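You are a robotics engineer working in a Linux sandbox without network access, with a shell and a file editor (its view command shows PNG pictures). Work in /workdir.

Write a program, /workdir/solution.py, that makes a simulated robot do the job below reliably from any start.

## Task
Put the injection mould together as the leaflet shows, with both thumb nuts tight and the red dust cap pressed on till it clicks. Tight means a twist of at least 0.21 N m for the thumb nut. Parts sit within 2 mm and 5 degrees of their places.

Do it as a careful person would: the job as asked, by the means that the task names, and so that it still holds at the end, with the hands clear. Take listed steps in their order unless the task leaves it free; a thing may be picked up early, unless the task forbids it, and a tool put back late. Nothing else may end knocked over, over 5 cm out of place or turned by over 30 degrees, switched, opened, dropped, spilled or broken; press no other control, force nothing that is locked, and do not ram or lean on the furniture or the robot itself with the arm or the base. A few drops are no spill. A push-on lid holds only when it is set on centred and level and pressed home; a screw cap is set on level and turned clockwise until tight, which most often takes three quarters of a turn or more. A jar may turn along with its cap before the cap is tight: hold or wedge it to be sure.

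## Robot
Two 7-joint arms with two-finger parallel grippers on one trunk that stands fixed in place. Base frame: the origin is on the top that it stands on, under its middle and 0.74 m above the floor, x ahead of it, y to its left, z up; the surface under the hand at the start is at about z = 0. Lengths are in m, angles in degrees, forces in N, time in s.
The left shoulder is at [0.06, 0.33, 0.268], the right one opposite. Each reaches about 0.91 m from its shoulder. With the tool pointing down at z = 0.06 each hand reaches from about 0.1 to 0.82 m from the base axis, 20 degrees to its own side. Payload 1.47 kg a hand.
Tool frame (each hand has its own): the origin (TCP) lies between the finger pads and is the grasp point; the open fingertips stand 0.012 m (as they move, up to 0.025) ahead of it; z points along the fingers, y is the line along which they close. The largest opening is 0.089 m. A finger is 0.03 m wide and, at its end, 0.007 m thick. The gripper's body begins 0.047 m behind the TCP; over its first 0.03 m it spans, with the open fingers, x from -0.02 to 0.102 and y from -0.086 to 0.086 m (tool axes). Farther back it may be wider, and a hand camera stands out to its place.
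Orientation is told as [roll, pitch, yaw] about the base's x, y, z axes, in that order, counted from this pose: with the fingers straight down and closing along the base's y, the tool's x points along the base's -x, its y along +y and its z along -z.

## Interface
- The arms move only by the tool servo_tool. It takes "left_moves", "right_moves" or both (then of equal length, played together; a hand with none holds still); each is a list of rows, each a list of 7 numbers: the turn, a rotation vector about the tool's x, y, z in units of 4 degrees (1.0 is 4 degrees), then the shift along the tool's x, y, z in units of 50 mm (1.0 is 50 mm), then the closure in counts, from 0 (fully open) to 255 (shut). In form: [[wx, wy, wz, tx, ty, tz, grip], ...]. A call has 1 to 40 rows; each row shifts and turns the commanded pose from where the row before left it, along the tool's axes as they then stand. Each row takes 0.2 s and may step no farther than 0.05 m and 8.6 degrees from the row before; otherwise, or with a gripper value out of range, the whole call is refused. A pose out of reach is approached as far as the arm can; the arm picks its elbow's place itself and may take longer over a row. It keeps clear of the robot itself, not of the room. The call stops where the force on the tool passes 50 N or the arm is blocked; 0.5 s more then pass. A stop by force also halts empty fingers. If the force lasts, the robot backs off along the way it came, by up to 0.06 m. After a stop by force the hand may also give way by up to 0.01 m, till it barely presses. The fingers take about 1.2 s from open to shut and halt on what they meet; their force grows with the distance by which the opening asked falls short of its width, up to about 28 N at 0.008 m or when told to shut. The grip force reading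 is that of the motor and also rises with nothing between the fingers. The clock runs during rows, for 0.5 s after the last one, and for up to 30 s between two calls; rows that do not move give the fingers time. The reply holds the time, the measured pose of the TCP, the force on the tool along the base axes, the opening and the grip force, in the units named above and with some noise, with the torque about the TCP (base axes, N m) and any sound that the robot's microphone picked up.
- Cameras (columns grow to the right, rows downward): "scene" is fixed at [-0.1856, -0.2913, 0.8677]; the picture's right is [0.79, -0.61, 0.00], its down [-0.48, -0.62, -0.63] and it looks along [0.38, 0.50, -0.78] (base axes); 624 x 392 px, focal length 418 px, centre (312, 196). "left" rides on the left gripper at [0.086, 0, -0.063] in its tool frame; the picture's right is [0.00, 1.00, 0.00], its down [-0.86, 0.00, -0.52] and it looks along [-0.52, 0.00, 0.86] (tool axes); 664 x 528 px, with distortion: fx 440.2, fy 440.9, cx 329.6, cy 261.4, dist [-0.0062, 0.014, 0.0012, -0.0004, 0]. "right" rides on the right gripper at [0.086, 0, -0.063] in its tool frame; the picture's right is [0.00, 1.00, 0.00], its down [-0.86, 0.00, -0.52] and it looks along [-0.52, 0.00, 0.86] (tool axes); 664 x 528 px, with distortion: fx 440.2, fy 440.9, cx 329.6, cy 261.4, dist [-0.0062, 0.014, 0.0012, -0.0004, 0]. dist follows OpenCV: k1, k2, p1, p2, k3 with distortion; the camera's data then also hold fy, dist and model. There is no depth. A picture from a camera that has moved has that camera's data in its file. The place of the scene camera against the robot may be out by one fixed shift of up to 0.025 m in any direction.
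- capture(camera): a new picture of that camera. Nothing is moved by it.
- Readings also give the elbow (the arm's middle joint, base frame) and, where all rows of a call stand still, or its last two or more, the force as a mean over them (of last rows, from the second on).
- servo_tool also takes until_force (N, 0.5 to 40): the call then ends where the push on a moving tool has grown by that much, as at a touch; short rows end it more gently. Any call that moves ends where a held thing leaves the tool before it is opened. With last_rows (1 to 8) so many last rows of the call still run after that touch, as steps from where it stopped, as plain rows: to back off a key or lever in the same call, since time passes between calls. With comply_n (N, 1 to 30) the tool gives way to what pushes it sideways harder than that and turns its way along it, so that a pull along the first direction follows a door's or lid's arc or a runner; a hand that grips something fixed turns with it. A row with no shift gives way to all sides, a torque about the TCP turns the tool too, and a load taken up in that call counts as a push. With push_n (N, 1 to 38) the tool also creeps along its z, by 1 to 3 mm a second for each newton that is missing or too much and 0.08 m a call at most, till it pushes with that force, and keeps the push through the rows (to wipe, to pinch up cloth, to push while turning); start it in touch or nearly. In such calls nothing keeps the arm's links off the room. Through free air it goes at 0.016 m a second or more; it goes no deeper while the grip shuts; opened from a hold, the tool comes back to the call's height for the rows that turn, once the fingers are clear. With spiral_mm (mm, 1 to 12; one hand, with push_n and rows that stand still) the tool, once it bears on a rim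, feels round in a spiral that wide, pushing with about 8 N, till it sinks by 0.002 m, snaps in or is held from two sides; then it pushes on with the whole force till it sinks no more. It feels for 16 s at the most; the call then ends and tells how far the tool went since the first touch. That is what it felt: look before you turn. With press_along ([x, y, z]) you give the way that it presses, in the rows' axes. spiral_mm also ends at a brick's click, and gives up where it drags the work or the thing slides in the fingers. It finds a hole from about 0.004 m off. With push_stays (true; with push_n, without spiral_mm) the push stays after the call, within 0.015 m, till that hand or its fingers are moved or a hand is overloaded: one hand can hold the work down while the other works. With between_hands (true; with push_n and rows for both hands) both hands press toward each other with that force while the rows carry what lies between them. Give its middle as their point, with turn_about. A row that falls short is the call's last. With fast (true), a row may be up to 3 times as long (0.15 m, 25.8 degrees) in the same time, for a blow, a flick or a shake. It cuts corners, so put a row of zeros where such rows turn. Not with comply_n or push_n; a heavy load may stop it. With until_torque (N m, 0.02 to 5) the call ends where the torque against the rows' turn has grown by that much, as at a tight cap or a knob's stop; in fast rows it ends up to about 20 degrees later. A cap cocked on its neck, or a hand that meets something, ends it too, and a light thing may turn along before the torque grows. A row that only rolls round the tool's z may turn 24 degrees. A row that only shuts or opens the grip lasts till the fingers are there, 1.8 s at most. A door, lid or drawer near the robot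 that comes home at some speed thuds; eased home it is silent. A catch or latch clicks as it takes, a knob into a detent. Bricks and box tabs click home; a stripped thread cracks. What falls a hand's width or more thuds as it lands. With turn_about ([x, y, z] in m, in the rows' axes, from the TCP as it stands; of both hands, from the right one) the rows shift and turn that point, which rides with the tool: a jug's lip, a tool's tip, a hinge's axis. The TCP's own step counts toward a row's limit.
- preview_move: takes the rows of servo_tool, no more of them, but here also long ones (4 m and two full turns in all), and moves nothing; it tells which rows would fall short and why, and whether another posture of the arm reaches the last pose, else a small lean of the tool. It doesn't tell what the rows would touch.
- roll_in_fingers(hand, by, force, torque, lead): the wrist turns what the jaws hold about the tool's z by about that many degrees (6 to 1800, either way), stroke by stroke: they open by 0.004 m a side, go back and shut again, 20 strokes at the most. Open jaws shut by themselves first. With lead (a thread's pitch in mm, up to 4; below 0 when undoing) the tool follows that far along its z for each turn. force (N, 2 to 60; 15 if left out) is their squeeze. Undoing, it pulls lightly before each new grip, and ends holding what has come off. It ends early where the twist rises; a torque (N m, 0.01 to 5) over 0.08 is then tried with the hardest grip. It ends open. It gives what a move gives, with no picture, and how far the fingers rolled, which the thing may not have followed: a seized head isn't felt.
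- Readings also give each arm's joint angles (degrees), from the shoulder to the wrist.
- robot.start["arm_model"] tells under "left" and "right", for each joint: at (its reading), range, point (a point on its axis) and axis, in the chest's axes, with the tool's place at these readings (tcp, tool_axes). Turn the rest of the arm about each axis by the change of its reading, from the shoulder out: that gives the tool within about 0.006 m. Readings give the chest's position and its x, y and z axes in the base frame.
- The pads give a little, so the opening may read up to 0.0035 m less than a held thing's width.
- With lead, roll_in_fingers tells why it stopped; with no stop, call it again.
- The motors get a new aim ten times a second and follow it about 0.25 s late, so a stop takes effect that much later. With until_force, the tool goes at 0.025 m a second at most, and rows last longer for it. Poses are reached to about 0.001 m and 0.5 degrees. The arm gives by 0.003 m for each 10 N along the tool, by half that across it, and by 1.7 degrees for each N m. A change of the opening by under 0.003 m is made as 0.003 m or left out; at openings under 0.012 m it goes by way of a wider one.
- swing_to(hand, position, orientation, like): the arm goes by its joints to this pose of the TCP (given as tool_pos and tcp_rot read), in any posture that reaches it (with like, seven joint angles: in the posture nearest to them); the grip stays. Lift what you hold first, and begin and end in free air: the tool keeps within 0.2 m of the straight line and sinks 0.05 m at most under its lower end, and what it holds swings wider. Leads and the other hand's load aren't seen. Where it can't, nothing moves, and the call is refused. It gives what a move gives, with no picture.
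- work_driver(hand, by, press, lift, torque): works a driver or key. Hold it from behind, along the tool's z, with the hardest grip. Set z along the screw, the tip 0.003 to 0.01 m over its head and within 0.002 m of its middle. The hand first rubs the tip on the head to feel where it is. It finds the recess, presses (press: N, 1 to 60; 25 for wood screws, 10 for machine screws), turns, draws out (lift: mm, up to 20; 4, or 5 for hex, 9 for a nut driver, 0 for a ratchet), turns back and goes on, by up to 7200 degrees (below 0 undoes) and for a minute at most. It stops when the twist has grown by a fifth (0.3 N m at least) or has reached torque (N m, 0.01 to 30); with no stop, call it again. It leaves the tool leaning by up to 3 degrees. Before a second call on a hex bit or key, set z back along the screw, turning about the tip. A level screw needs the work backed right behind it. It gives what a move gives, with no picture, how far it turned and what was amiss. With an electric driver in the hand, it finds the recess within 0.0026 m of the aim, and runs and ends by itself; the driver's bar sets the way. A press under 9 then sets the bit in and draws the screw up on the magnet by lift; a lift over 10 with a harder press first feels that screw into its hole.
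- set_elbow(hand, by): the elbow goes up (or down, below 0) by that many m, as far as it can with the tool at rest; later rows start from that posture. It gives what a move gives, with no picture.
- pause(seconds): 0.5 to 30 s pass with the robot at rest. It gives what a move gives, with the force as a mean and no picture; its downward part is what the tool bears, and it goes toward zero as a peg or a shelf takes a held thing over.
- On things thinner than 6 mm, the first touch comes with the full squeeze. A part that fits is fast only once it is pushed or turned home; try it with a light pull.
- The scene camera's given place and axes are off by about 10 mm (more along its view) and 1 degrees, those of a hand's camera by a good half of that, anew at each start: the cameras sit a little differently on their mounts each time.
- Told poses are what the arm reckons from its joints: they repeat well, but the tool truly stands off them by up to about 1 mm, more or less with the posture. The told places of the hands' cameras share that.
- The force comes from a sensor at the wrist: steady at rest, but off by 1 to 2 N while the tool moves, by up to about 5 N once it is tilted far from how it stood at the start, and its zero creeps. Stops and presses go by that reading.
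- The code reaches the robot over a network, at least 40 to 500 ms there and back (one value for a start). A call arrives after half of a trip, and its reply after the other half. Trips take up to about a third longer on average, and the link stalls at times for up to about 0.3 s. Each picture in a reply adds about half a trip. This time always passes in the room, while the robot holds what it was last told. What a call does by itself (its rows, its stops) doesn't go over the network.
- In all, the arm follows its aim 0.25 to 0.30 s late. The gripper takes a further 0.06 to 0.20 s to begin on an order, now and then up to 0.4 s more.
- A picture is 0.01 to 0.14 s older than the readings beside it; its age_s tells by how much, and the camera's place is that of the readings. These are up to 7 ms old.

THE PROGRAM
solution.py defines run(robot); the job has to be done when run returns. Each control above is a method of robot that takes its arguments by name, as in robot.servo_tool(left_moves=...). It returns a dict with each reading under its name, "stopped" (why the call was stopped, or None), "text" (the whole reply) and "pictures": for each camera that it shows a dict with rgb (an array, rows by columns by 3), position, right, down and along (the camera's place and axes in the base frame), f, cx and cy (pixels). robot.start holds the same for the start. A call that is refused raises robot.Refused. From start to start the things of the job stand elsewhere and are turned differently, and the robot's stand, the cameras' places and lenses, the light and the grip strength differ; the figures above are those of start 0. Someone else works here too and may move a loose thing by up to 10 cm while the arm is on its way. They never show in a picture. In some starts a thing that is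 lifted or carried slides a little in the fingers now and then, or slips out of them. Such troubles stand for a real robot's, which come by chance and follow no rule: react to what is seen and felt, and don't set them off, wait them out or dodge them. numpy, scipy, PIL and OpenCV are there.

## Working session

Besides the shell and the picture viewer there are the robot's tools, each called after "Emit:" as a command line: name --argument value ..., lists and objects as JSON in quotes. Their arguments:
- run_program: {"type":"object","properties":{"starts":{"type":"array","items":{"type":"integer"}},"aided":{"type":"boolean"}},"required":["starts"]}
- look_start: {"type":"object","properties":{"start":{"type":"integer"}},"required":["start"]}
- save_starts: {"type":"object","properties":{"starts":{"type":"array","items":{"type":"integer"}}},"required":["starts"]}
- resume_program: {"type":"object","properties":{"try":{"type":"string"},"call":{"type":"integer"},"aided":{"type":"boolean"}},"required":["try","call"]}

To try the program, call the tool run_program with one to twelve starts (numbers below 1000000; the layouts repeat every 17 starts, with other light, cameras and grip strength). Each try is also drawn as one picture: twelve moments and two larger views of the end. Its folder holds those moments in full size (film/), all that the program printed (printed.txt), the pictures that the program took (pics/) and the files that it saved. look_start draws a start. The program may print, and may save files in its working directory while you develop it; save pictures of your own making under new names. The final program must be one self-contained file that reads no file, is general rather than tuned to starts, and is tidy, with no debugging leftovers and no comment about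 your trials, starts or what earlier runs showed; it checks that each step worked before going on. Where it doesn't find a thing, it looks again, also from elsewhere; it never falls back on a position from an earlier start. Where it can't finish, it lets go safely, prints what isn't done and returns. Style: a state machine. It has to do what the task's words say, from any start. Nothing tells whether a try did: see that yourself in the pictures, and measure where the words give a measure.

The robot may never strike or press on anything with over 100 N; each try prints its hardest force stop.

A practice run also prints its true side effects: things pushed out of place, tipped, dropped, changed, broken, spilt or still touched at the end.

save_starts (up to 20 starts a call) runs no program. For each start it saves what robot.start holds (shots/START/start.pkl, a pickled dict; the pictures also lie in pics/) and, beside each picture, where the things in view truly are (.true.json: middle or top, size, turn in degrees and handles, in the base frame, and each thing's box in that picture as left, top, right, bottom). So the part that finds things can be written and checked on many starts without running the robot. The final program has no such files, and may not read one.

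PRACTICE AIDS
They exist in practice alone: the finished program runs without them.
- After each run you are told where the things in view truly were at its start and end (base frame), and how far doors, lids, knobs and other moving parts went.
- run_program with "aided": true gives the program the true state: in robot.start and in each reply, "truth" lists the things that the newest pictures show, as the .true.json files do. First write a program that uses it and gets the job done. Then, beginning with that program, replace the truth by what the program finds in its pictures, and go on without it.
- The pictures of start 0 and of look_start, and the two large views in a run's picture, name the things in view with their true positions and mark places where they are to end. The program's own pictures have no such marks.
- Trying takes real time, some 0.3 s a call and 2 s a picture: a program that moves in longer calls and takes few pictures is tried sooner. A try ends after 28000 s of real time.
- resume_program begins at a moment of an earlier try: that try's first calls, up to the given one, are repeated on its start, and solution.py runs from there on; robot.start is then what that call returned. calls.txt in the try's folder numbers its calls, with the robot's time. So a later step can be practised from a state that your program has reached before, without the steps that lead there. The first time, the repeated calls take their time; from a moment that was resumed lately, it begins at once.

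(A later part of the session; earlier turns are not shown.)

```bash
cd /workdir; mkdir -p tmp; cat > t1.py <<'E'
import pickle,json,numpy as np,cv2
d=pickle.load(open('shots/0/start.pkl','rb'))
for k,v in d.items():
    if k=='pictures':
        for c,p in v.items(): print(c,{a:(b if a!='rgb' else b.shape) for a,b in p.items()})
    else: print(k,repr(v))
for s in range(17):
    t=json.load(open(f'shots/{s}/pics/000_scene.true.json'))
    print('---',s)
    for x in t['things']:
        print('  ',x['name'],x['centre'],x['size'],x['yaw'],x['tilt'],{k:v for k,v in x.items() if k not in('name','centre','size','yaw','tilt','foot_top_z','box')})
E
python3 t1.py
```

```text
stopped None
text 'time_s: 0.0\nleft_tool_pos: [0.3291, 0.395, 0.3705]\nleft_tcp_rot: [-0.2, 0.1, 0.1]\nleft_contact_force: [0.0, 0.0, 0.0]\nleft_moment: [0.0, 0.0, 0.0]\nleft_opening: 0.0887\nleft_grip_force: 0.0\nleft_joint angles: [-51.8, -43.1, 23.0, 125.8, 15.7, 94.9, 146.8]\nleft_elbow: [-0.026, 0.188, 0.515]\nright_tool_pos: [0.3874, 0.0566, 0.3196]\nright_tcp_rot: [0.0, 0.0, 0.1]\nright_contact_force: [0.0, 0.0, 0.0]\nright_moment: [0.0, 0.0, 0.0]\nright_opening: 0.0887\nright_grip_force: 0.1\nright_joint angles: [45.7, 5.3, 4.3, 95.5, -0.4, 79.2, -130.0]\nright_elbow: [0.1128, -0.2699, 0.555]\nchest position: [-0.0, 0.0001, 0.2681]\nchest axes: [[1.0, 0.0004, 0.0], [-0.0004, 1.0, 0.0], [0.0, 0.0, 1.0]]'
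time_s 0.0
left_tool_pos [0.3291, 0.395, 0.3705]
left_tcp_rot [-0.2, 0.1, 0.1]
left_contact_force [0.0, 0.0, 0.0]
left_moment [0.0, 0.0, 0.0]
left_opening 0.0887
left_grip_force 0.0
left_joint angles [-51.8, -43.1, 23.0, 125.8, 15.7, 94.9, 146.8]
left_elbow [-0.026, 0.188, 0.515]
right_tool_pos [0.3874, 0.0566, 0.3196]
right_tcp_rot [0.0, 0.0, 0.1]
right_contact_force [0.0, 0.0, 0.0]
right_moment [0.0, 0.0, 0.0]
right_opening 0.0887
right_grip_force 0.1
right_joint angles [45.7, 5.3, 4.3, 95.5, -0.4, 79.2, -130.0]
right_elbow [0.1128, -0.2699, 0.555]
chest position [-0.0, 0.0001, 0.2681]
chest axes [[1.0, 0.0004, 0.0], [-0.0004, 1.0, 0.0], [0.0, 0.0, 1.0]]
scene {'position': array([-0.1856, -0.2913,  0.8677]), 'right': array([ 0.791 , -0.6118,  0.    ]), 'down': array([-0.4762, -0.6157, -0.6278]), 'along': array([ 0.3841,  0.4966, -0.7784]), 'f': 418.2, 'cx': 312.0, 'cy': 196.0, 'age_s': 0.085, 'rgb': (392, 624, 3)}
right {'position': array([0.3012, 0.0571, 0.3822]), 'right': array([-0.0017,  1.    ,  0.0013]), 'down': array([8.566e-01, 8.000e-04, 5.158e-01]), 'along': array([ 0.5158,  0.0021, -0.8566]), 'f': 440.2, 'cx': 329.6, 'cy': 261.4, 'fy': 440.9, 'dist': array([-0.0062,  0.014 ,  0.0012, -0.0004,  0.    ]), 'model': 'radial', 'age_s': 0.05, 'rgb': (528, 664, 3)}
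left {'position': array([0.2421, 0.3951, 0.4336]), 'right': array([-0.0013,  1.    , -0.0016]), 'down': array([0.8572, 0.002 , 0.5151]), 'along': array([ 5.151e-01, -6.000e-04, -8.572e-01]), 'f': 440.2, 'cx': 329.6, 'cy': 261.4, 'fy': 440.9, 'dist': array([-0.0062,  0.014 ,  0.0012, -0.0004,  0.    ]), 'model': 'radial', 'age_s': 0.035, 'rgb': (528, 664, 3)}
arm_model {'left': {'at': [-51.77, -43.11, 23.04, 125.85, 15.68, 94.86, 146.84], 'range': [[-175.0, 175.0], [-116.0, 118.0], [-175.0, 175.0], [-3.0, 181.0], [-175.0, 175.0], [-95.0, 178.0], [-175.0, 175.0]], 'point': [[0.06, 0.33, 0.0], [0.06, 0.33, 0.0], [-0.0639, 0.1727, 0.2139], [-0.026, 0.1877, 0.2469], [0.2659, 0.3538, 0.3495], [0.2659, 0.3538, 0.3495], [0.3294, 0.3952, 0.2523]], 'axis': [[0.0, 0.0, -1.0], [-0.7855, 0.6189, 0.0], [0.423, 0.5368, -0.73], [-0.546, 0.7939, 0.2675], [-0.8339, -0.5458, -0.0822], [-0.5475, 0.8368, -0.002], [0.001, 0.0031, 1.0]], 'slides': [False, False, False, False, False, False, False], 'tcp': [0.3292, 0.3947, 0.1025], 'tool_axes': [[-1.0, -0.0006, 0.001], [-0.0006, 1.0, -0.0031], [-0.001, -0.0031, -1.0]]}, 'right': {'at': [45.66, 5.33, 4.29, 95.53, -0.39, 79.16, -130.04], 'range': [[-175.0, 175.0], [-116.0, 118.0], [-175.0, 175.0], [-3.0, 181.0], [-175.0, 175.0], [-95.0, 178.0], [-175.0, 175.0]], 'point': [[0.06, -0.33, 0.0], [0.06, -0.33, 0.0], [0.079, -0.3105, 0.2918], [0.1126, -0.2705, 0.2869], [0.3386, -0.002, 0.2986], [0.3386, -0.002, 0.2986], [0.3874, 0.0563, 0.2016]], 'axis': [[0.0, 0.0, 1.0], [-0.7153, 0.6989, 0.0], [0.0649, 0.0664, 0.9957], [-0.7653, 0.6436, 0.0069], [0.6311, 0.7525, -0.1882], [-0.7662, 0.6426, 0.0002], [-0.0002, 0.0001, -1.0]], 'slides': [False, False, False, False, False, False, False], 'tcp': [0.3874, 0.0563, 0.0518], 'tool_axes': [[-1.0, -0.0008, 0.0002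], [-0.0008, 1.0, 0.0001], [-0.0002, 0.0001, -1.0]]}}
--- 0
   guide pillar [0.208, 0.408, 0.021] [0.012, 0.012, 0.042] 39.0 0 {}
   guide pillar [0.398, 0.354, 0.021] [0.012, 0.012, 0.042] 14.0 0 {}
   guide pillar [0.363, 0.325, 0.021] [0.012, 0.012, 0.042] -121.0 0 {}
   guide pillar [0.111, 0.232, 0.021] [0.012, 0.012, 0.042] 127.0 0 {}
   core insert [0.471, 0.138, 0.016] [0.034, 0.034, 0.032] 174.0 0 {}
   core pin [0.26, -0.097, 0.027] [0.008, 0.008, 0.044] -90.0 0 {}
   core insert [0.54, 0.395, 0.016] [0.034, 0.034, 0.032] 74.0 0 {}
   core pin [0.26, -0.141, 0.027] [0.008, 0.008, 0.044] -90.0 0 {}
   cavity plate [0.391, 0.099, 0.01] [0.2, 0.058, 0.02] -81.0 0 {}
   sprue bush [0.137, 0.021, 0.02] [0.022, 0.022, 0.04] -2.0 0 {}
   locating ring [0.45, -0.172, 0.005] [0.038, 0.038, 0.01] 39.0 0 {}
   dust cap [0.478, -0.004, 0.006] [0.028, 0.028, 0.012] -84.0 0 {}
   thumb nut [0.108, -0.16, 0.009] [0.028, 0.028, 0.018] -108.0 0 {}
   thumb nut [0.436, -0.083, 0.009] [0.028, 0.028, 0.018] -143.0 0 {}
   mould leaflet [0.609, 0.12, 0.133] [0.42, 0.193, 0.265] -90.0 0 {}
   pillar block [0.26, 0.405, 0.008] [0.179, 0.044, 0.016] -90.0 0 {}
--- 1
   guide pillar [0.354, 0.373, 0.021] [0.012, 0.012, 0.042] 11.0 0 {}
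   guide pillar [0.21, 0.195, 0.021] [0.012, 0.012, 0.042] -170.0 0 {}
   guide pillar [0.36, 0.435, 0.021] [0.012, 0.012, 0.042] -59.0 0 {}
   guide pillar [0.361, 0.525, 0.021] [0.012, 0.012, 0.042] 157.0 0 {}
   core insert [0.416, 0.338, 0.016] [0.034, 0.034, 0.032] 125.0 0 {}
   core pin [0.328, -0.045, 0.027] [0.008, 0.008, 0.044] -127.0 0 {}
   core pin [0.302, -0.081, 0.027] [0.008, 0.008, 0.044] -127.0 0 {}
   cavity plate [0.412, 0.17, 0.01] [0.2, 0.058, 0.02] -86.0 0 {}
   sprue bush [0.103, -0.011, 0.02] [0.022, 0.022, 0.04] 12.0 0 {}
   locating ring [0.35, -0.2, 0.005] [0.038, 0.038, 0.01] -112.0 0 {}
   dust cap [0.449, -0.096, 0.006] [0.028, 0.028, 0.012] -159.0 0 {}
   thumb nut [0.164, -0.202, 0.009] [0.028, 0.028, 0.018] -143.0 0 {}
   thumb nut [0.162, 0.061, 0.009] [0.028, 0.028, 0.018] -89.0 0 {}
   pillar block [0.26, 0.405, 0.008] [0.179, 0.044, 0.016] -90.0 0 {}
   mould leaflet [0.597, 0.202, 0.133] [0.42, 0.193, 0.265] -87.0 0 {}
   pin block [0.3, -0.084, 0.008] [0.14, 0.044, 0.016] -127.0 0 {}
--- 2
   guide pillar [0.349, 0.474, 0.021] [0.012, 0.012, 0.042] -113.0 0 {}
   guide pillar [0.1, 0.547, 0.021] [0.012, 0.012, 0.042] 86.0 0 {}
   guide pillar [0.315, 0.488, 0.021] [0.012, 0.012, 0.042] 29.0 0 {}
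   core pin [0.337, -0.038, 0.027] [0.008, 0.008, 0.044] -125.0 0 {}
   core insert [0.426, 0.448, 0.016] [0.034, 0.034, 0.032] -30.0 0 {}
   core pin [0.312, -0.074, 0.027] [0.008, 0.008, 0.044] -125.0 0 {}
   cavity plate [0.42, 0.24, 0.01] [0.2, 0.058, 0.02] 65.0 0 {}
   sprue bush [0.181, 0.188, 0.02] [0.022, 0.022, 0.04] 153.0 0 {}
   locating ring [0.277, 0.035, 0.005] [0.038, 0.038, 0.01] -148.0 0 {}
   dust cap [0.097, 0.111, 0.006] [0.028, 0.028, 0.012] -78.0 0 {}
   thumb nut [0.414, -0.195, 0.009] [0.028, 0.028, 0.018] -66.0 0 {}
   thumb nut [0.448, -0.026, 0.009] [0.028, 0.028, 0.018] -63.0 0 {}
   pillar block [0.26, 0.505, 0.008] [0.179, 0.044, 0.016] -90.0 0 {}
   pin block [0.31, -0.077, 0.008] [0.14, 0.044, 0.016] -125.0 0 {}
   mould leaflet [0.612, 0.208, 0.133] [0.42, 0.193, 0.265] -87.0 0 {}
--- 3
   guide pillar [0.201, 0.322, 0.021] [0.012, 0.012, 0.042] -137.0 0 {}
   guide pillar [0.458, 0.184, 0.021] [0.012, 0.012, 0.042] 35.0 0 {}
   guide pillar [0.408, 0.089, 0.021] [0.012, 0.012, 0.042] -91.0 0 {}
   guide pillar [0.44, 0.141, 0.021] [0.012, 0.012, 0.042] 103.0 0 {}
   core insert [0.123, 0.239, 0.016] [0.034, 0.034, 0.032] 20.0 0 {}
   core pin [0.265, -0.319, 0.027] [0.008, 0.008, 0.044] -82.0 0 {}
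   core insert [0.406, 0.205, 0.016] [0.034, 0.034, 0.032] -96.0 0 {}
   core pin [0.271, -0.363, 0.027] [0.008, 0.008, 0.044] -82.0 0 {}
   cavity plate [0.368, -0.092, 0.01] [0.2, 0.058, 0.02] -86.0 0 {}
   sprue bush [0.338, -0.4, 0.02] [0.022, 0.022, 0.04] 70.0 0 {}
   locating ring [0.173, -0.367, 0.005] [0.038, 0.038, 0.01] -124.0 0 {}
   dust cap [0.455, -0.18, 0.006] [0.028, 0.028, 0.012] 27.0 0 {}
   thumb nut [0.46, 0.07, 0.009] [0.028, 0.028, 0.018] -129.0 0 {}
   thumb nut [0.375, -0.293, 0.009] [0.028, 0.028, 0.018] -141.0 0 {}
   mould leaflet [0.609, -0.034, 0.133] [0.42, 0.193, 0.265] -89.0 0 {}
   pillar block [0.26, 0.205, 0.008] [0.179, 0.044, 0.016] -90.0 0 {}
--- 4
   guide pillar [0.325, 0.275, 0.021] [0.012, 0.012, 0.042] 4.0 0 {}
   guide pillar [0.176, 0.543, 0.021] [0.012, 0.012, 0.042] -138.0 0 {}
   core insert [0.403, 0.282, 0.016] [0.034, 0.034, 0.032] 8.0 0 {}
   core insert [0.444, 0.472, 0.016] [0.034, 0.034, 0.032] 169.0 0 {}
   cavity plate [0.395, 0.037, 0.01] [0.2, 0.058, 0.02] 67.0 0 {}
   sprue bush [0.091, -0.149, 0.02] [0.022, 0.022, 0.04] -29.0 0 {}
   locating ring [0.419, -0.185, 0.005] [0.038, 0.038, 0.01] -167.0 0 {}
   dust cap [0.174, 0.008, 0.006] [0.028, 0.028, 0.012] -114.0 0 {}
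   thumb nut [0.191, 0.136, 0.009] [0.028, 0.028, 0.018] 45.0 0 {}
   thumb nut [0.347, -0.135, 0.009] [0.028, 0.028, 0.018] -55.0 0 {}
   mould leaflet [0.589, 0.179, 0.133] [0.42, 0.193, 0.265] -94.0 0 {}
   pillar block [0.26, 0.405, 0.008] [0.179, 0.044, 0.016] -90.0 0 {}
   pin block [0.281, -0.184, 0.008] [0.14, 0.044, 0.016] -85.0 0 {}
--- 5
   guide pillar [0.168, 0.249, 0.021] [0.012, 0.012, 0.042] 83.0 0 {}
   guide pillar [0.392, 0.272, 0.021] [0.012, 0.012, 0.042] 135.0 0 {}
   guide pillar [0.276, 0.451, 0.021] [0.012, 0.012, 0.042] 160.0 0 {}
   guide pillar [0.142, 0.046, 0.021] [0.012, 0.012, 0.042] 144.0 0 {}
   core insert [0.183, 0.093, 0.016] [0.034, 0.034, 0.032] 3.0 0 {}
   core insert [0.118, 0.136, 0.016] [0.034, 0.034, 0.032] -10.0 0 {}
   cavity plate [0.389, -0.062, 0.01] [0.2, 0.058, 0.02] 86.0 0 {}
   sprue bush [0.266, -0.187, 0.02] [0.022, 0.022, 0.04] 16.0 0 {}
   locating ring [0.432, 0.173, 0.005] [0.038, 0.038, 0.01] -33.0 0 {}
   dust cap [0.275, -0.252, 0.006] [0.028, 0.028, 0.012] -50.0 0 {}
   thumb nut [0.455, -0.365, 0.009] [0.028, 0.028, 0.018] -21.0 0 {}
   thumb nut [0.4, -0.243, 0.009] [0.028, 0.028, 0.018] -45.0 0 {}
   mould leaflet [0.594, -0.105, 0.133] [0.42, 0.193, 0.265] -94.0 0 {}
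   pillar block [0.26, 0.305, 0.008] [0.179, 0.044, 0.016] -90.0 0 {}
   pin block [0.15, -0.123, 0.008] [0.14, 0.044, 0.016] -88.0 0 {}
--- 6
   guide pillar [0.17, 0.264, 0.021] [0.012, 0.012, 0.042] 170.0 0 {}
   guide pillar [0.185, 0.012, 0.021] [0.012, 0.012, 0.042] 135.0 0 {}
   guide pillar [0.149, 0.004, 0.021] [0.012, 0.012, 0.042] 39.0 0 {}
   guide pillar [0.484, 0.177, 0.021] [0.012, 0.012, 0.042] 124.0 0 {}
   core insert [0.338, 0.171, 0.016] [0.034, 0.034, 0.032] 129.0 0 {}
   core pin [0.33, -0.32, 0.027] [0.008, 0.008, 0.044] -111.0 0 {}
   core insert [0.5, 0.118, 0.016] [0.034, 0.034, 0.032] -178.0 0 {}
   core pin [0.315, -0.361, 0.027] [0.008, 0.008, 0.044] -111.0 0 {}
   cavity plate [0.368, -0.073, 0.01] [0.2, 0.058, 0.02] -90.0 0 {}
   sprue bush [0.344, -0.244, 0.02] [0.022, 0.022, 0.04] 58.0 0 {}
   locating ring [0.459, -0.409, 0.005] [0.038, 0.038, 0.01] 112.0 0 {}
   dust cap [0.439, -0.136, 0.006] [0.028, 0.028, 0.012] -52.0 0 {}
   thumb nut [0.231, -0.209, 0.009] [0.028, 0.028, 0.018] -70.0 0 {}
   thumb nut [0.358, -0.505, 0.009] [0.028, 0.028, 0.018] -103.0 0 {}
   mould leaflet [0.6, -0.146, 0.133] [0.42, 0.193, 0.265] -90.0 0 {}
   pillar block [0.26, 0.205, 0.008] [0.179, 0.044, 0.016] -90.0 0 {}
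--- 7
   guide pillar [0.406, 0.316, 0.021] [0.012, 0.012, 0.042] 126.0 0 {}
   guide pillar [0.406, 0.376, 0.021] [0.012, 0.012, 0.042] -170.0 0 {}
   guide pillar [0.327, -0.01, 0.021] [0.012, 0.012, 0.042] 131.0 0 {}
   core insert [0.429, 0.208, 0.016] [0.034, 0.034, 0.032] -101.0 0 {}
   core pin [0.346, -0.123, 0.027] [0.008, 0.008, 0.044] -119.0 0 {}
   core insert [0.324, 0.137, 0.016] [0.034, 0.034, 0.032] -171.0 0 {}
   core pin [0.325, -0.162, 0.027] [0.008, 0.008, 0.044] -119.0 0 {}
   cavity plate [0.413, 0.051, 0.01] [0.2, 0.058, 0.02] -82.0 0 {}
   locating ring [0.331, -0.289, 0.005] [0.038, 0.038, 0.01] -118.0 0 {}
   dust cap [0.434, -0.353, 0.006] [0.028, 0.028, 0.012] -123.0 0 {}
   thumb nut [0.369, -0.448, 0.009] [0.028, 0.028, 0.018] -92.0 0 {}
   thumb nut [0.233, -0.124, 0.009] [0.028, 0.028, 0.018] -143.0 0 {}
   mould leaflet [0.598, 0.098, 0.133] [0.42, 0.193, 0.265] -90.0 0 {}
   pin block [0.323, -0.165, 0.008] [0.14, 0.044, 0.016] -119.0 0 {}
   pillar block [0.26, 0.305, 0.008] [0.179, 0.044, 0.016] -90.0 0 {}
--- 8
   guide pillar [0.406, 0.307, 0.021] [0.012, 0.012, 0.042] 11.0 0 {}
   guide pillar [0.214, 0.179, 0.021] [0.012, 0.012, 0.042] 102.0 0 {}
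   guide pillar [0.236, 0.46, 0.021] [0.012, 0.012, 0.042] 20.0 0 {}
   guide pillar [0.187, 0.409, 0.021] [0.012, 0.012, 0.042] 37.0 0 {}
   core insert [0.172, 0.089, 0.016] [0.034, 0.034, 0.032] -109.0 0 {}
   core pin [0.258, -0.211, 0.027] [0.008, 0.008, 0.044] -89.0 0 {}
   core insert [0.35, 0.379, 0.016] [0.034, 0.034, 0.032] 69.0 0 {}
   cavity plate [0.343, -0.213, 0.01] [0.2, 0.058, 0.02] 89.0 0 {}
   sprue bush [0.459, -0.369, 0.02] [0.022, 0.022, 0.04] 116.0 0 {}
   locating ring [0.19, 0.024, 0.005] [0.038, 0.038, 0.01] 26.0 0 {}
   dust cap [0.151, -0.263, 0.006] [0.028, 0.028, 0.012] 37.0 0 {}
   thumb nut [0.377, -0.069, 0.009] [0.028, 0.028, 0.018] -161.0 0 {}
   thumb nut [0.387, -0.369, 0.009] [0.028, 0.028, 0.018] -157.0 0 {}
   mould leaflet [0.554, 0.054, 0.133] [0.42, 0.193, 0.265] -86.0 0 {}
   pillar block [0.26, 0.305, 0.008] [0.179, 0.044, 0.016] -90.0 0 {}
   pin block [0.259, -0.259, 0.008] [0.14, 0.044, 0.016] -89.0 0 {}
--- 9
   guide pillar [0.197, -0.014, 0.021] [0.012, 0.012, 0.042] 27.0 0 {}
   guide pillar [0.32, 0.04, 0.021] [0.012, 0.012, 0.042] 142.0 0 {}
   guide pillar [0.46, 0.077, 0.021] [0.012, 0.012, 0.042] -130.0 0 {}
   guide pillar [0.437, -0.146, 0.021] [0.012, 0.012, 0.042] -83.0 0 {}
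   core insert [0.429, 0.213, 0.016] [0.034, 0.034, 0.032] 22.0 0 {}
   core pin [0.211, -0.351, 0.027] [0.008, 0.008, 0.044] -115.0 0 {}
   core insert [0.373, 0.027, 0.016] [0.034, 0.034, 0.032] -53.0 0 {}
   cavity plate [0.158, -0.151, 0.01] [0.2, 0.058, 0.02] 109.0 0 {}
   sprue bush [0.372, -0.237, 0.02] [0.022, 0.022, 0.04] 31.0 0 {}
   locating ring [0.554, -0.367, 0.005] [0.038, 0.038, 0.01] 69.0 0 {}
   dust cap [0.322, -0.36, 0.006] [0.028, 0.028, 0.012] 60.0 0 {}
   thumb nut [0.397, -0.431, 0.009] [0.028, 0.028, 0.018] 49.0 0 {}
   thumb nut [0.388, -0.496, 0.009] [0.028, 0.028, 0.018] -65.0 0 {}
   mould leaflet [0.611, -0.034, 0.133] [0.42, 0.193, 0.265] -90.0 0 {}
   pin block [0.191, -0.395, 0.008] [0.14, 0.044, 0.016] -115.0 0 {}
   pillar block [0.26, 0.155, 0.008] [0.179, 0.044, 0.016] -90.0 0 {}
--- 10
   guide pillar [0.345, 0.233, 0.021] [0.012, 0.012, 0.042] 90.0 0 {}
   guide pillar [0.417, 0.25, 0.021] [0.012, 0.012, 0.042] 60.0 0 {}
   guide pillar [0.205, 0.349, 0.021] [0.012, 0.012, 0.042] -36.0 0 {}
   guide pillar [0.156, 0.256, 0.021] [0.012, 0.012, 0.042] 10.0 0 {}
   core insert [0.223, 0.158, 0.016] [0.034, 0.034, 0.032] 46.0 0 {}
   core insert [0.342, 0.284, 0.016] [0.034, 0.034, 0.032] 170.0 0 {}
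   cavity plate [0.398, 0.004, 0.01] [0.2, 0.058, 0.02] 100.0 0 {}
   sprue bush [0.197, -0.077, 0.02] [0.022, 0.022, 0.04] 100.0 0 {}
   locating ring [0.175, 0.048, 0.005] [0.038, 0.038, 0.01] 77.0 0 {}
   dust cap [0.268, -0.142, 0.006] [0.028, 0.028, 0.012] 18.0 0 {}
   thumb nut [0.27, -0.267, 0.009] [0.028, 0.028, 0.018] 86.0 0 {}
   thumb nut [0.125, -0.18, 0.009] [0.028, 0.028, 0.018] 165.0 0 {}
   mould leaflet [0.59, 0.024, 0.133] [0.42, 0.193, 0.265] -88.0 0 {}
   pillar block [0.26, 0.305, 0.008] [0.179, 0.044, 0.016] -90.0 0 {}
   pin block [0.36, -0.197, 0.008] [0.14, 0.044, 0.016] -88.0 0 {}
--- 11
   guide pillar [0.414, 0.309, 0.021] [0.012, 0.012, 0.042] 168.0 0 {}
   guide pillar [0.454, 0.3, 0.021] [0.012, 0.012, 0.042] -64.0 0 {}
   guide pillar [0.287, 0.154, 0.021] [0.012, 0.012, 0.042] 46.0 0 {}
   guide pillar [0.372, 0.137, 0.021] [0.012, 0.012, 0.042] 160.0 0 {}
   core insert [0.155, 0.05, 0.016] [0.034, 0.034, 0.032] -144.0 0 {}
   core pin [0.193, -0.137, 0.027] [0.008, 0.008, 0.044] -96.0 0 {}
   core insert [0.295, 0.257, 0.016] [0.034, 0.034, 0.032] 61.0 0 {}
   core pin [0.188, -0.181, 0.027] [0.008, 0.008, 0.044] -96.0 0 {}
   cavity plate [0.349, -0.093, 0.01] [0.2, 0.058, 0.02] 66.0 0 {}
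   sprue bush [0.363, -0.348, 0.02] [0.022, 0.022, 0.04] 88.0 0 {}
   locating ring [0.423, -0.275, 0.005] [0.038, 0.038, 0.01] 110.0 0 {}
   dust cap [0.337, -0.242, 0.006] [0.028, 0.028, 0.012] -132.0 0 {}
   thumb nut [0.038, -0.208, 0.009] [0.028, 0.028, 0.018] 147.0 0 {}
   thumb nut [0.358, -0.307, 0.009] [0.028, 0.028, 0.018] 0.0 0 {}
   mould leaflet [0.566, -0.049, 0.133] [0.42, 0.193, 0.265] -92.0 0 {}
   pillar block [0.21, 0.355, 0.008] [0.179, 0.044, 0.016] -90.0 0 {}
--- 12
   guide pillar [0.431, 0.157, 0.021] [0.012, 0.012, 0.042] 74.0 0 {}
   guide pillar [0.275, 0.397, 0.021] [0.012, 0.012, 0.042] -149.0 0 {}
   guide pillar [0.369, 0.254, 0.021] [0.012, 0.012, 0.042] -117.0 0 {}
   core pin [0.369, -0.214, 0.027] [0.008, 0.008, 0.044] -74.0 0 {}
   core insert [0.375, 0.127, 0.016] [0.034, 0.034, 0.032] -161.0 0 {}
   core pin [0.381, -0.257, 0.027] [0.008, 0.008, 0.044] -74.0 0 {}
   cavity plate [0.392, -0.049, 0.01] [0.2, 0.058, 0.02] -97.0 0 {}
   sprue bush [0.458, -0.202, 0.02] [0.022, 0.022, 0.04] 51.0 0 {}
   locating ring [0.381, -0.419, 0.005] [0.038, 0.038, 0.01] -168.0 0 {}
   dust cap [0.185, -0.177, 0.006] [0.028, 0.028, 0.012] 42.0 0 {}
   thumb nut [0.198, -0.118, 0.009] [0.028, 0.028, 0.018] -14.0 0 {}
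   thumb nut [0.166, -0.405, 0.009] [0.028, 0.028, 0.018] 177.0 0 {}
   mould leaflet [0.602, -0.047, 0.133] [0.42, 0.193, 0.265] -94.0 0 {}
   pin block [0.382, -0.26, 0.008] [0.14, 0.044, 0.016] -74.0 0 {}
   pillar block [0.26, 0.255, 0.008] [0.179, 0.044, 0.016] -90.0 0 {}
--- 13
   guide pillar [0.474, 0.219, 0.021] [0.012, 0.012, 0.042] 37.0 0 {}
   guide pillar [0.421, 0.269, 0.021] [0.012, 0.012, 0.042] -105.0 0 {}
   guide pillar [0.4, 0.388, 0.021] [0.012, 0.012, 0.042] 46.0 0 {}
   guide pillar [0.123, -0.025, 0.021] [0.012, 0.012, 0.042] 113.0 0 {}
   core insert [0.481, 0.346, 0.016] [0.034, 0.034, 0.032] 110.0 0 {}
   core insert [0.177, 0.047, 0.016] [0.034, 0.034, 0.032] 175.0 0 {}
   cavity plate [0.394, 0.142, 0.01] [0.2, 0.058, 0.02] 101.0 0 {}
   sprue bush [0.328, -0.169, 0.02] [0.022, 0.022, 0.04] -177.0 0 {}
   locating ring [0.315, -0.357, 0.005] [0.038, 0.038, 0.01] -36.0 0 {}
   dust cap [0.338, -0.099, 0.006] [0.028, 0.028, 0.012] 108.0 0 {}
   thumb nut [0.405, -0.064, 0.009] [0.028, 0.028, 0.018] -118.0 0 {}
   thumb nut [0.223, -0.328, 0.009] [0.028, 0.028, 0.018] -97.0 0 {}
   mould leaflet [0.61, 0.019, 0.133] [0.42, 0.193, 0.265] -92.0 0 {}
   pin block [0.195, -0.13, 0.008] [0.14, 0.044, 0.016] -52.0 0 {}
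   pillar block [0.26, 0.355, 0.008] [0.179, 0.044, 0.016] -90.0 0 {}
--- 14
   guide pillar [0.298, 0.117, 0.021] [0.012, 0.012, 0.042] 9.0 0 {}
   guide pillar [0.315, -0.154, 0.021] [0.012, 0.012, 0.042] 176.0 0 {}
   guide pillar [0.402, -0.074, 0.021] [0.012, 0.012, 0.042] 59.0 0 {}
   guide pillar [0.287, 0.2, 0.021] [0.012, 0.012, 0.042] -93.0 0 {}
   core insert [0.158, -0.077, 0.016] [0.034, 0.034, 0.032] -14.0 0 {}
   core pin [0.102, -0.439, 0.027] [0.008, 0.008, 0.044] -120.0 0 {}
   core insert [0.287, 0.029, 0.016] [0.034, 0.034, 0.032] 32.0 0 {}
   core pin [0.079, -0.477, 0.027] [0.008, 0.008, 0.044] -120.0 0 {}
   cavity plate [0.35, -0.294, 0.01] [0.2, 0.058, 0.02] 87.0 0 {}
   sprue bush [0.161, -0.579, 0.02] [0.022, 0.022, 0.04] 78.0 0 {}
   locating ring [0.427, -0.409, 0.005] [0.038, 0.038, 0.01] 42.0 0 {}
   dust cap [0.334, -0.631, 0.006] [0.028, 0.028, 0.012] -72.0 0 {}
   thumb nut [0.27, -0.572, 0.009] [0.028, 0.028, 0.018] 115.0 0 {}
   thumb nut [0.284, -0.504, 0.009] [0.028, 0.028, 0.018] -106.0 0 {}
   mould leaflet [0.543, -0.132, 0.133] [0.42, 0.193, 0.265] -91.0 0 {}
   pillar block [0.21, 0.055, 0.008] [0.179, 0.044, 0.016] -90.0 0 {}
--- 15
   guide pillar [0.232, -0.051, 0.021] [0.012, 0.012, 0.042] -144.0 0 {}
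   guide pillar [0.336, 0.053, 0.021] [0.012, 0.012, 0.042] 22.0 0 {}
   guide pillar [0.426, 0.221, 0.021] [0.012, 0.012, 0.042] 146.0 0 {}
   core insert [0.322, -0.017, 0.016] [0.034, 0.034, 0.032] -77.0 0 {}
   core pin [0.335, -0.444, 0.027] [0.008, 0.008, 0.044] -88.0 0 {}
   core insert [0.355, 0.126, 0.016] [0.034, 0.034, 0.032] 30.0 0 {}
   core pin [0.336, -0.488, 0.027] [0.008, 0.008, 0.044] -88.0 0 {}
   cavity plate [0.406, -0.257, 0.01] [0.2, 0.058, 0.02] -117.0 0 {}
   sprue bush [0.2, -0.268, 0.02] [0.022, 0.022, 0.04] -129.0 0 {}
   locating ring [0.186, -0.178, 0.005] [0.038, 0.038, 0.01] -42.0 0 {}
   dust cap [0.476, -0.569, 0.006] [0.028, 0.028, 0.012] -59.0 0 {}
   thumb nut [0.167, -0.554, 0.009] [0.028, 0.028, 0.018] 6.0 0 {}
   thumb nut [0.285, -0.617, 0.009] [0.028, 0.028, 0.018] 125.0 0 {}
   pin block [0.337, -0.492, 0.008] [0.14, 0.044, 0.016] -88.0 0 {}
   pillar block [0.26, 0.105, 0.008] [0.179, 0.044, 0.016] -90.0 0 {}
   mould leaflet [0.608, -0.206, 0.133] [0.42, 0.193, 0.265] -90.0 0 {}
--- 16
   guide pillar [0.093, 0.233, 0.021] [0.012, 0.012, 0.042] 16.0 0 {}
   guide pillar [0.304, 0.191, 0.021] [0.012, 0.012, 0.042] -179.0 0 {}
   guide pillar [0.265, 0.123, 0.021] [0.012, 0.012, 0.042] -146.0 0 {}
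   guide pillar [0.456, 0.154, 0.021] [0.012, 0.012, 0.042] 155.0 0 {}
   core insert [0.337, 0.311, 0.016] [0.034, 0.034, 0.032] 97.0 0 {}
   core pin [0.284, -0.243, 0.027] [0.008, 0.008, 0.044] -87.0 0 {}
   core insert [0.454, 0.224, 0.016] [0.034, 0.034, 0.032] 145.0 0 {}
   core pin [0.286, -0.287, 0.027] [0.008, 0.008, 0.044] -87.0 0 {}
   cavity plate [0.373, -0.008, 0.01] [0.2, 0.058, 0.02] -80.0 0 {}
   sprue bush [0.434, -0.283, 0.02] [0.022, 0.022, 0.04] -116.0 0 {}
   locating ring [0.176, -0.322, 0.005] [0.038, 0.038, 0.01] -34.0 0 {}
   dust cap [0.471, -0.195, 0.006] [0.028, 0.028, 0.012] 103.0 0 {}
   thumb nut [0.378, -0.156, 0.009] [0.028, 0.028, 0.018] 41.0 0 {}
   thumb nut [0.204, -0.142, 0.009] [0.028, 0.028, 0.018] -137.0 0 {}
   mould leaflet [0.609, -0.03, 0.133] [0.42, 0.193, 0.265] -90.0 0 {}
   pin block [0.286, -0.291, 0.008] [0.14, 0.044, 0.016] -87.0 0 {}
```

```bash
cd /workdir; cat > t2.py <<'E'
import pickle,json,numpy as np,cv2
for g in range(3):
    ims=[]
    for s in range(g*6,min(17,g*6+6)):
        d=pickle.load(open(f'shots/{s}/start.pkl','rb'))
        im=d['pictures']['scene']['rgb'][...,::-1].copy()
        cv2.putText(im,str(s),(5,20),0,0.7,(0,255,255),2)
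        ims.append(cv2.resize(im,(936,588)))
    while len(ims)<6: ims.append(ims[0]*0)
    cv2.imwrite(f'tmp/sc{g}.png',np.vstack([np.hstack(ims[i:i+2]) for i in (0,2,4)]))
for s in range(17):
    d=pickle.load(open(f'shots/{s}/start.pkl','rb'))
    print(s,d['left_tool_pos'],d['left_tcp_rot'],d['right_tool_pos'],d['right_tcp_rot'],d['left_joint angles'],d['right_joint angles'],d['chest position'],d['pictures']['scene']['position'],d['pictures']['scene']['rgb'].shape,d['pictures']['left']['f'],d['pictures']['left']['dist'],d['pictures']['right']['f'])
d=pickle.load(open(f'shots/0/start.pkl','rb'))
im=d['pictures']['right']['rgb'][...,::-1]
cv2.imwrite('tmp/a.png',cv2.resize(im[::-1,::-1],None,fx=2.5,fy=2.5,interpolation=cv2.INTER_CUBIC))
E
python3 t2.py
```

```text
0 [0.3291, 0.395, 0.3705] [-0.2, 0.1, 0.1] [0.3874, 0.0566, 0.3196] [0.0, 0.0, 0.1] [-51.8, -43.1, 23.0, 125.8, 15.7, 94.9, 146.8] [45.7, 5.3, 4.3, 95.5, -0.4, 79.2, -130.0] [-0.0, 0.0001, 0.2681] [-0.1856 -0.2913  0.8677] (392, 624, 3) 440.2 [-0.0062  0.014   0.0012 -0.0004  0.    ] 440.2
1 [0.3837, 0.5129, 0.3092] [-0.1, 0.0, 0.0] [0.3843, 0.0727, 0.3328] [-0.1, 0.0, 0.1] [-63.7, -24.1, 28.1, 124.0, 11.4, 77.8, 139.8] [48.4, 7.7, 3.0, 90.4, -0.4, 81.9, -128.6] [0.0001, -0.0002, 0.2681] [-0.1152  0.0108  1.0271] (392, 624, 3) 440.2 [-0.0062  0.014   0.0012 -0.0004  0.    ] 440.2
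2 [0.3199, 0.4754, 0.3726] [0.1, 0.1, -0.1] [0.3169, 0.0492, 0.3683] [0.0, 0.1, -0.3] [-54.3, -36.1, 16.6, 123.5, 9.6, 91.5, 139.4] [51.2, -3.4, 4.5, 97.7, 0.3, 85.7, -124.1] [-0.0001, 0.0, 0.2679] [0.0789 0.2711 1.0644] (392, 624, 3) 440.2 [-0.0062  0.014   0.0012 -0.0004  0.    ] 440.2
3 [0.4081, 0.2177, 0.3236] [0.0, 0.0, 0.1] [0.3818, -0.0852, 0.3449] [0.0, -0.1, 0.1] [77.9, -34.7, -44.9, 121.7, -23.8, 85.0, -139.1] [45.1, -14.6, -6.7, 112.8, -1.8, 81.5, -141.2] [0.0, -0.0001, 0.2679] [0.051  0.1894 1.0126] (392, 624, 3) 440.2 [-0.0062  0.014   0.0012 -0.0004  0.    ] 440.2
4 [0.3906, 0.4319, 0.308] [0.0, 0.1, 0.1] [0.4624, 0.009, 0.3249] [0.0, 0.0, 0.1] [-57.5, -31.5, 31.4, 128.0, 16.0, 80.0, 147.3] [30.8, 9.6, 10.4, 89.5, -1.8, 81.1, -138.7] [-0.0001, 0.0003, 0.268] [-0.0454 -0.0643  1.0506] (392, 624, 3) 440.2 [-0.0062  0.014   0.0012 -0.0004  0.    ] 440.2
5 [0.4447, 0.131, 0.2636] [0.0, 0.0, 0.2] [0.3511, -0.1741, 0.3614] [-0.1, 0.0, 0.0] [42.4, -8.5, -14.2, 120.0, -2.2, 68.2, -150.6] [63.0, -32.0, -24.7, 121.2, -12.9, 88.6, -138.0] [0.0, 0.0001, 0.268] [ 4.000e-04 -3.870e-02  1.121e+00] (392, 624, 3) 440.2 [-0.0062  0.014   0.0012 -0.0004  0.    ] 440.2
6 [0.3452, 0.1832, 0.3527] [0.0, 0.1, 0.0] [0.3702, -0.1282, 0.3307] [0.0, 0.0, 0.0] [61.4, -34.1, -24.1, 124.0, -13.2, 87.9, -138.4] [61.8, -23.4, -23.2, 120.9, -9.1, 80.8, -138.2] [0.0, 0.0001, 0.268] [-0.1146 -0.0403  1.0326] (392, 624, 3) 440.2 [-0.0062  0.014   0.0012 -0.0004  0.    ] 440.2
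7 [0.3617, 0.1503, 0.3241] [0.1, 0.0, 0.0] [0.374, -0.116, 0.3525] [0.0, 0.1, 0.0] [61.5, -27.7, -24.0, 124.9, -11.1, 81.0, -138.2] [60.4, -20.5, -21.2, 115.4, -7.3, 83.9, -138.7] [0.0001, -0.0001, 0.2679] [-0.0995  1.1407  0.541 ] (392, 624, 3) 440.2 [-0.0062  0.014   0.0012 -0.0004  0.    ] 440.2
8 [0.3713, 0.2762, 0.3314] [0.1, 0.1, 0.0] [0.3887, -0.0494, 0.3299] [0.0, 0.1, 0.0] [65.9, -44.1, -37.4, 127.5, -25.0, 90.2, -142.9] [35.8, -9.2, 4.2, 110.1, 0.7, 79.1, -140.2] [0.0, 0.0001, 0.268] [-0.0722  0.2678  1.0573] (392, 624, 3) 440.2 [-0.0062  0.014   0.0012 -0.0004  0.    ] 440.2
9 [0.5138, 0.0201, 0.2989] [0.1, -0.2, 0.0] [0.3919, -0.5139, 0.3396] [0.0, 0.1, 0.0] [12.7, 15.3, 25.7, 87.6, -6.9, 78.5, -141.1] [-66.3, -22.9, 30.1, 117.7, 11.3, 82.6, 140.3] [-0.0001, -0.0001, 0.2681] [0.0705 0.6766 0.3567] (392, 624, 3) 440.2 [-0.0062  0.014   0.0012 -0.0004  0.    ] 440.2
10 [0.3833, 0.2604, 0.3186] [0.0, -0.1, 0.0] [0.4625, -0.0139, 0.3303] [0.0, 0.0, 0.0] [50.6, -34.3, -28.7, 128.7, -15.9, 82.4, -151.6] [28.1, 6.6, 10.9, 92.3, -1.3, 81.2, -140.9] [-0.0, -0.0001, 0.268] [0.092  0.1836 0.9566] (392, 624, 3) 440.2 [-0.0062  0.014   0.0012 -0.0004  0.    ] 440.2
11 [0.3914, 0.2469, 0.2908] [0.0, 0.0, 0.1] [0.374, -0.1153, 0.3607] [0.1, 0.3, -0.2] [35.6, -28.3, -17.5, 131.9, -8.5, 75.5, -157.7] [59.8, -20.0, -20.6, 113.8, -6.7, 85.3, -138.9] [0.0002, 0.0, 0.268] [-0.0619  0.0427  0.9707] (392, 624, 3) 440.2 [-0.0062  0.014   0.0012 -0.0004  0.    ] 440.2
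12 [0.3463, 0.1819, 0.3642] [0.0, 0.0, -0.1] [0.3765, -0.1078, 0.322] [0.0, 0.0, 0.1] [62.6, -33.7, -24.5, 121.8, -13.3, 89.5, -138.1] [57.1, -19.2, -18.6, 119.7, -6.1, 78.6, -139.3] [-0.0001, 0.0001, 0.268] [-0.0104 -0.7895  0.5351] (392, 624, 3) 440.2 [-0.0062  0.014   0.0012 -0.0004  0.    ] 440.2
13 [0.4452, 0.2499, 0.3188] [0.1, 0.0, 0.1] [0.3591, -0.1567, 0.3418] [0.0, -0.1, 0.0] [68.2, -25.9, -45.7, 118.4, -18.6, 80.8, -151.2] [58.8, -28.4, -21.8, 122.8, -10.2, 83.8, -139.5] [-0.0, 0.0, 0.2678] [-0.0169  0.1104  1.0483] (392, 624, 3) 440.2 [-0.0062  0.014   0.0012 -0.0004  0.    ] 440.2
14 [0.3906, -0.0252, 0.3695] [-0.1, 0.0, 0.1] [0.0683, -0.7306, 0.3731] [-0.1, 0.0, 0.0] [41.0, 2.0, 6.2, 91.4, -0.2, 86.6, -132.7] [-87.7, -14.5, -1.0, 108.2, -0.3, 86.2, 91.4] [-0.0001, -0.0, 0.268] [ 0.017  -0.0335  1.0746] (392, 624, 3) 440.2 [-0.0062  0.014   0.0012 -0.0004  0.    ] 440.2
15 [0.319, 0.0292, 0.3734] [0.0, 0.0, 0.0] [0.4119, -0.4858, 0.3177] [-0.1, 0.0, 0.0] [39.6, -15.3, 8.1, 108.8, 2.1, 86.4, -132.7] [-65.6, -23.1, 34.4, 120.5, 13.0, 79.1, 144.1] [-0.0001, 0.0002, 0.268] [ 0.0087 -0.9757  0.6254] (392, 624, 3) 440.2 [-0.0062  0.014   0.0012 -0.0004  0.    ] 440.2
16 [0.4036, 0.2264, 0.3151] [0.2, 0.1, 0.1] [0.4283, -0.1749, 0.273] [0.0, 0.0, 0.1] [36.7, -24.4, -16.1, 125.3, -6.9, 78.5, -156.5] [82.2, -25.4, -50.7, 124.2, -20.2, 73.6, -139.6] [0.0, -0.0001, 0.2678] [ 0.0712 -0.0652  1.0213] (392, 624, 3) 440.2 [-0.0062  0.014   0.0012 -0.0004  0.    ] 440.2
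```

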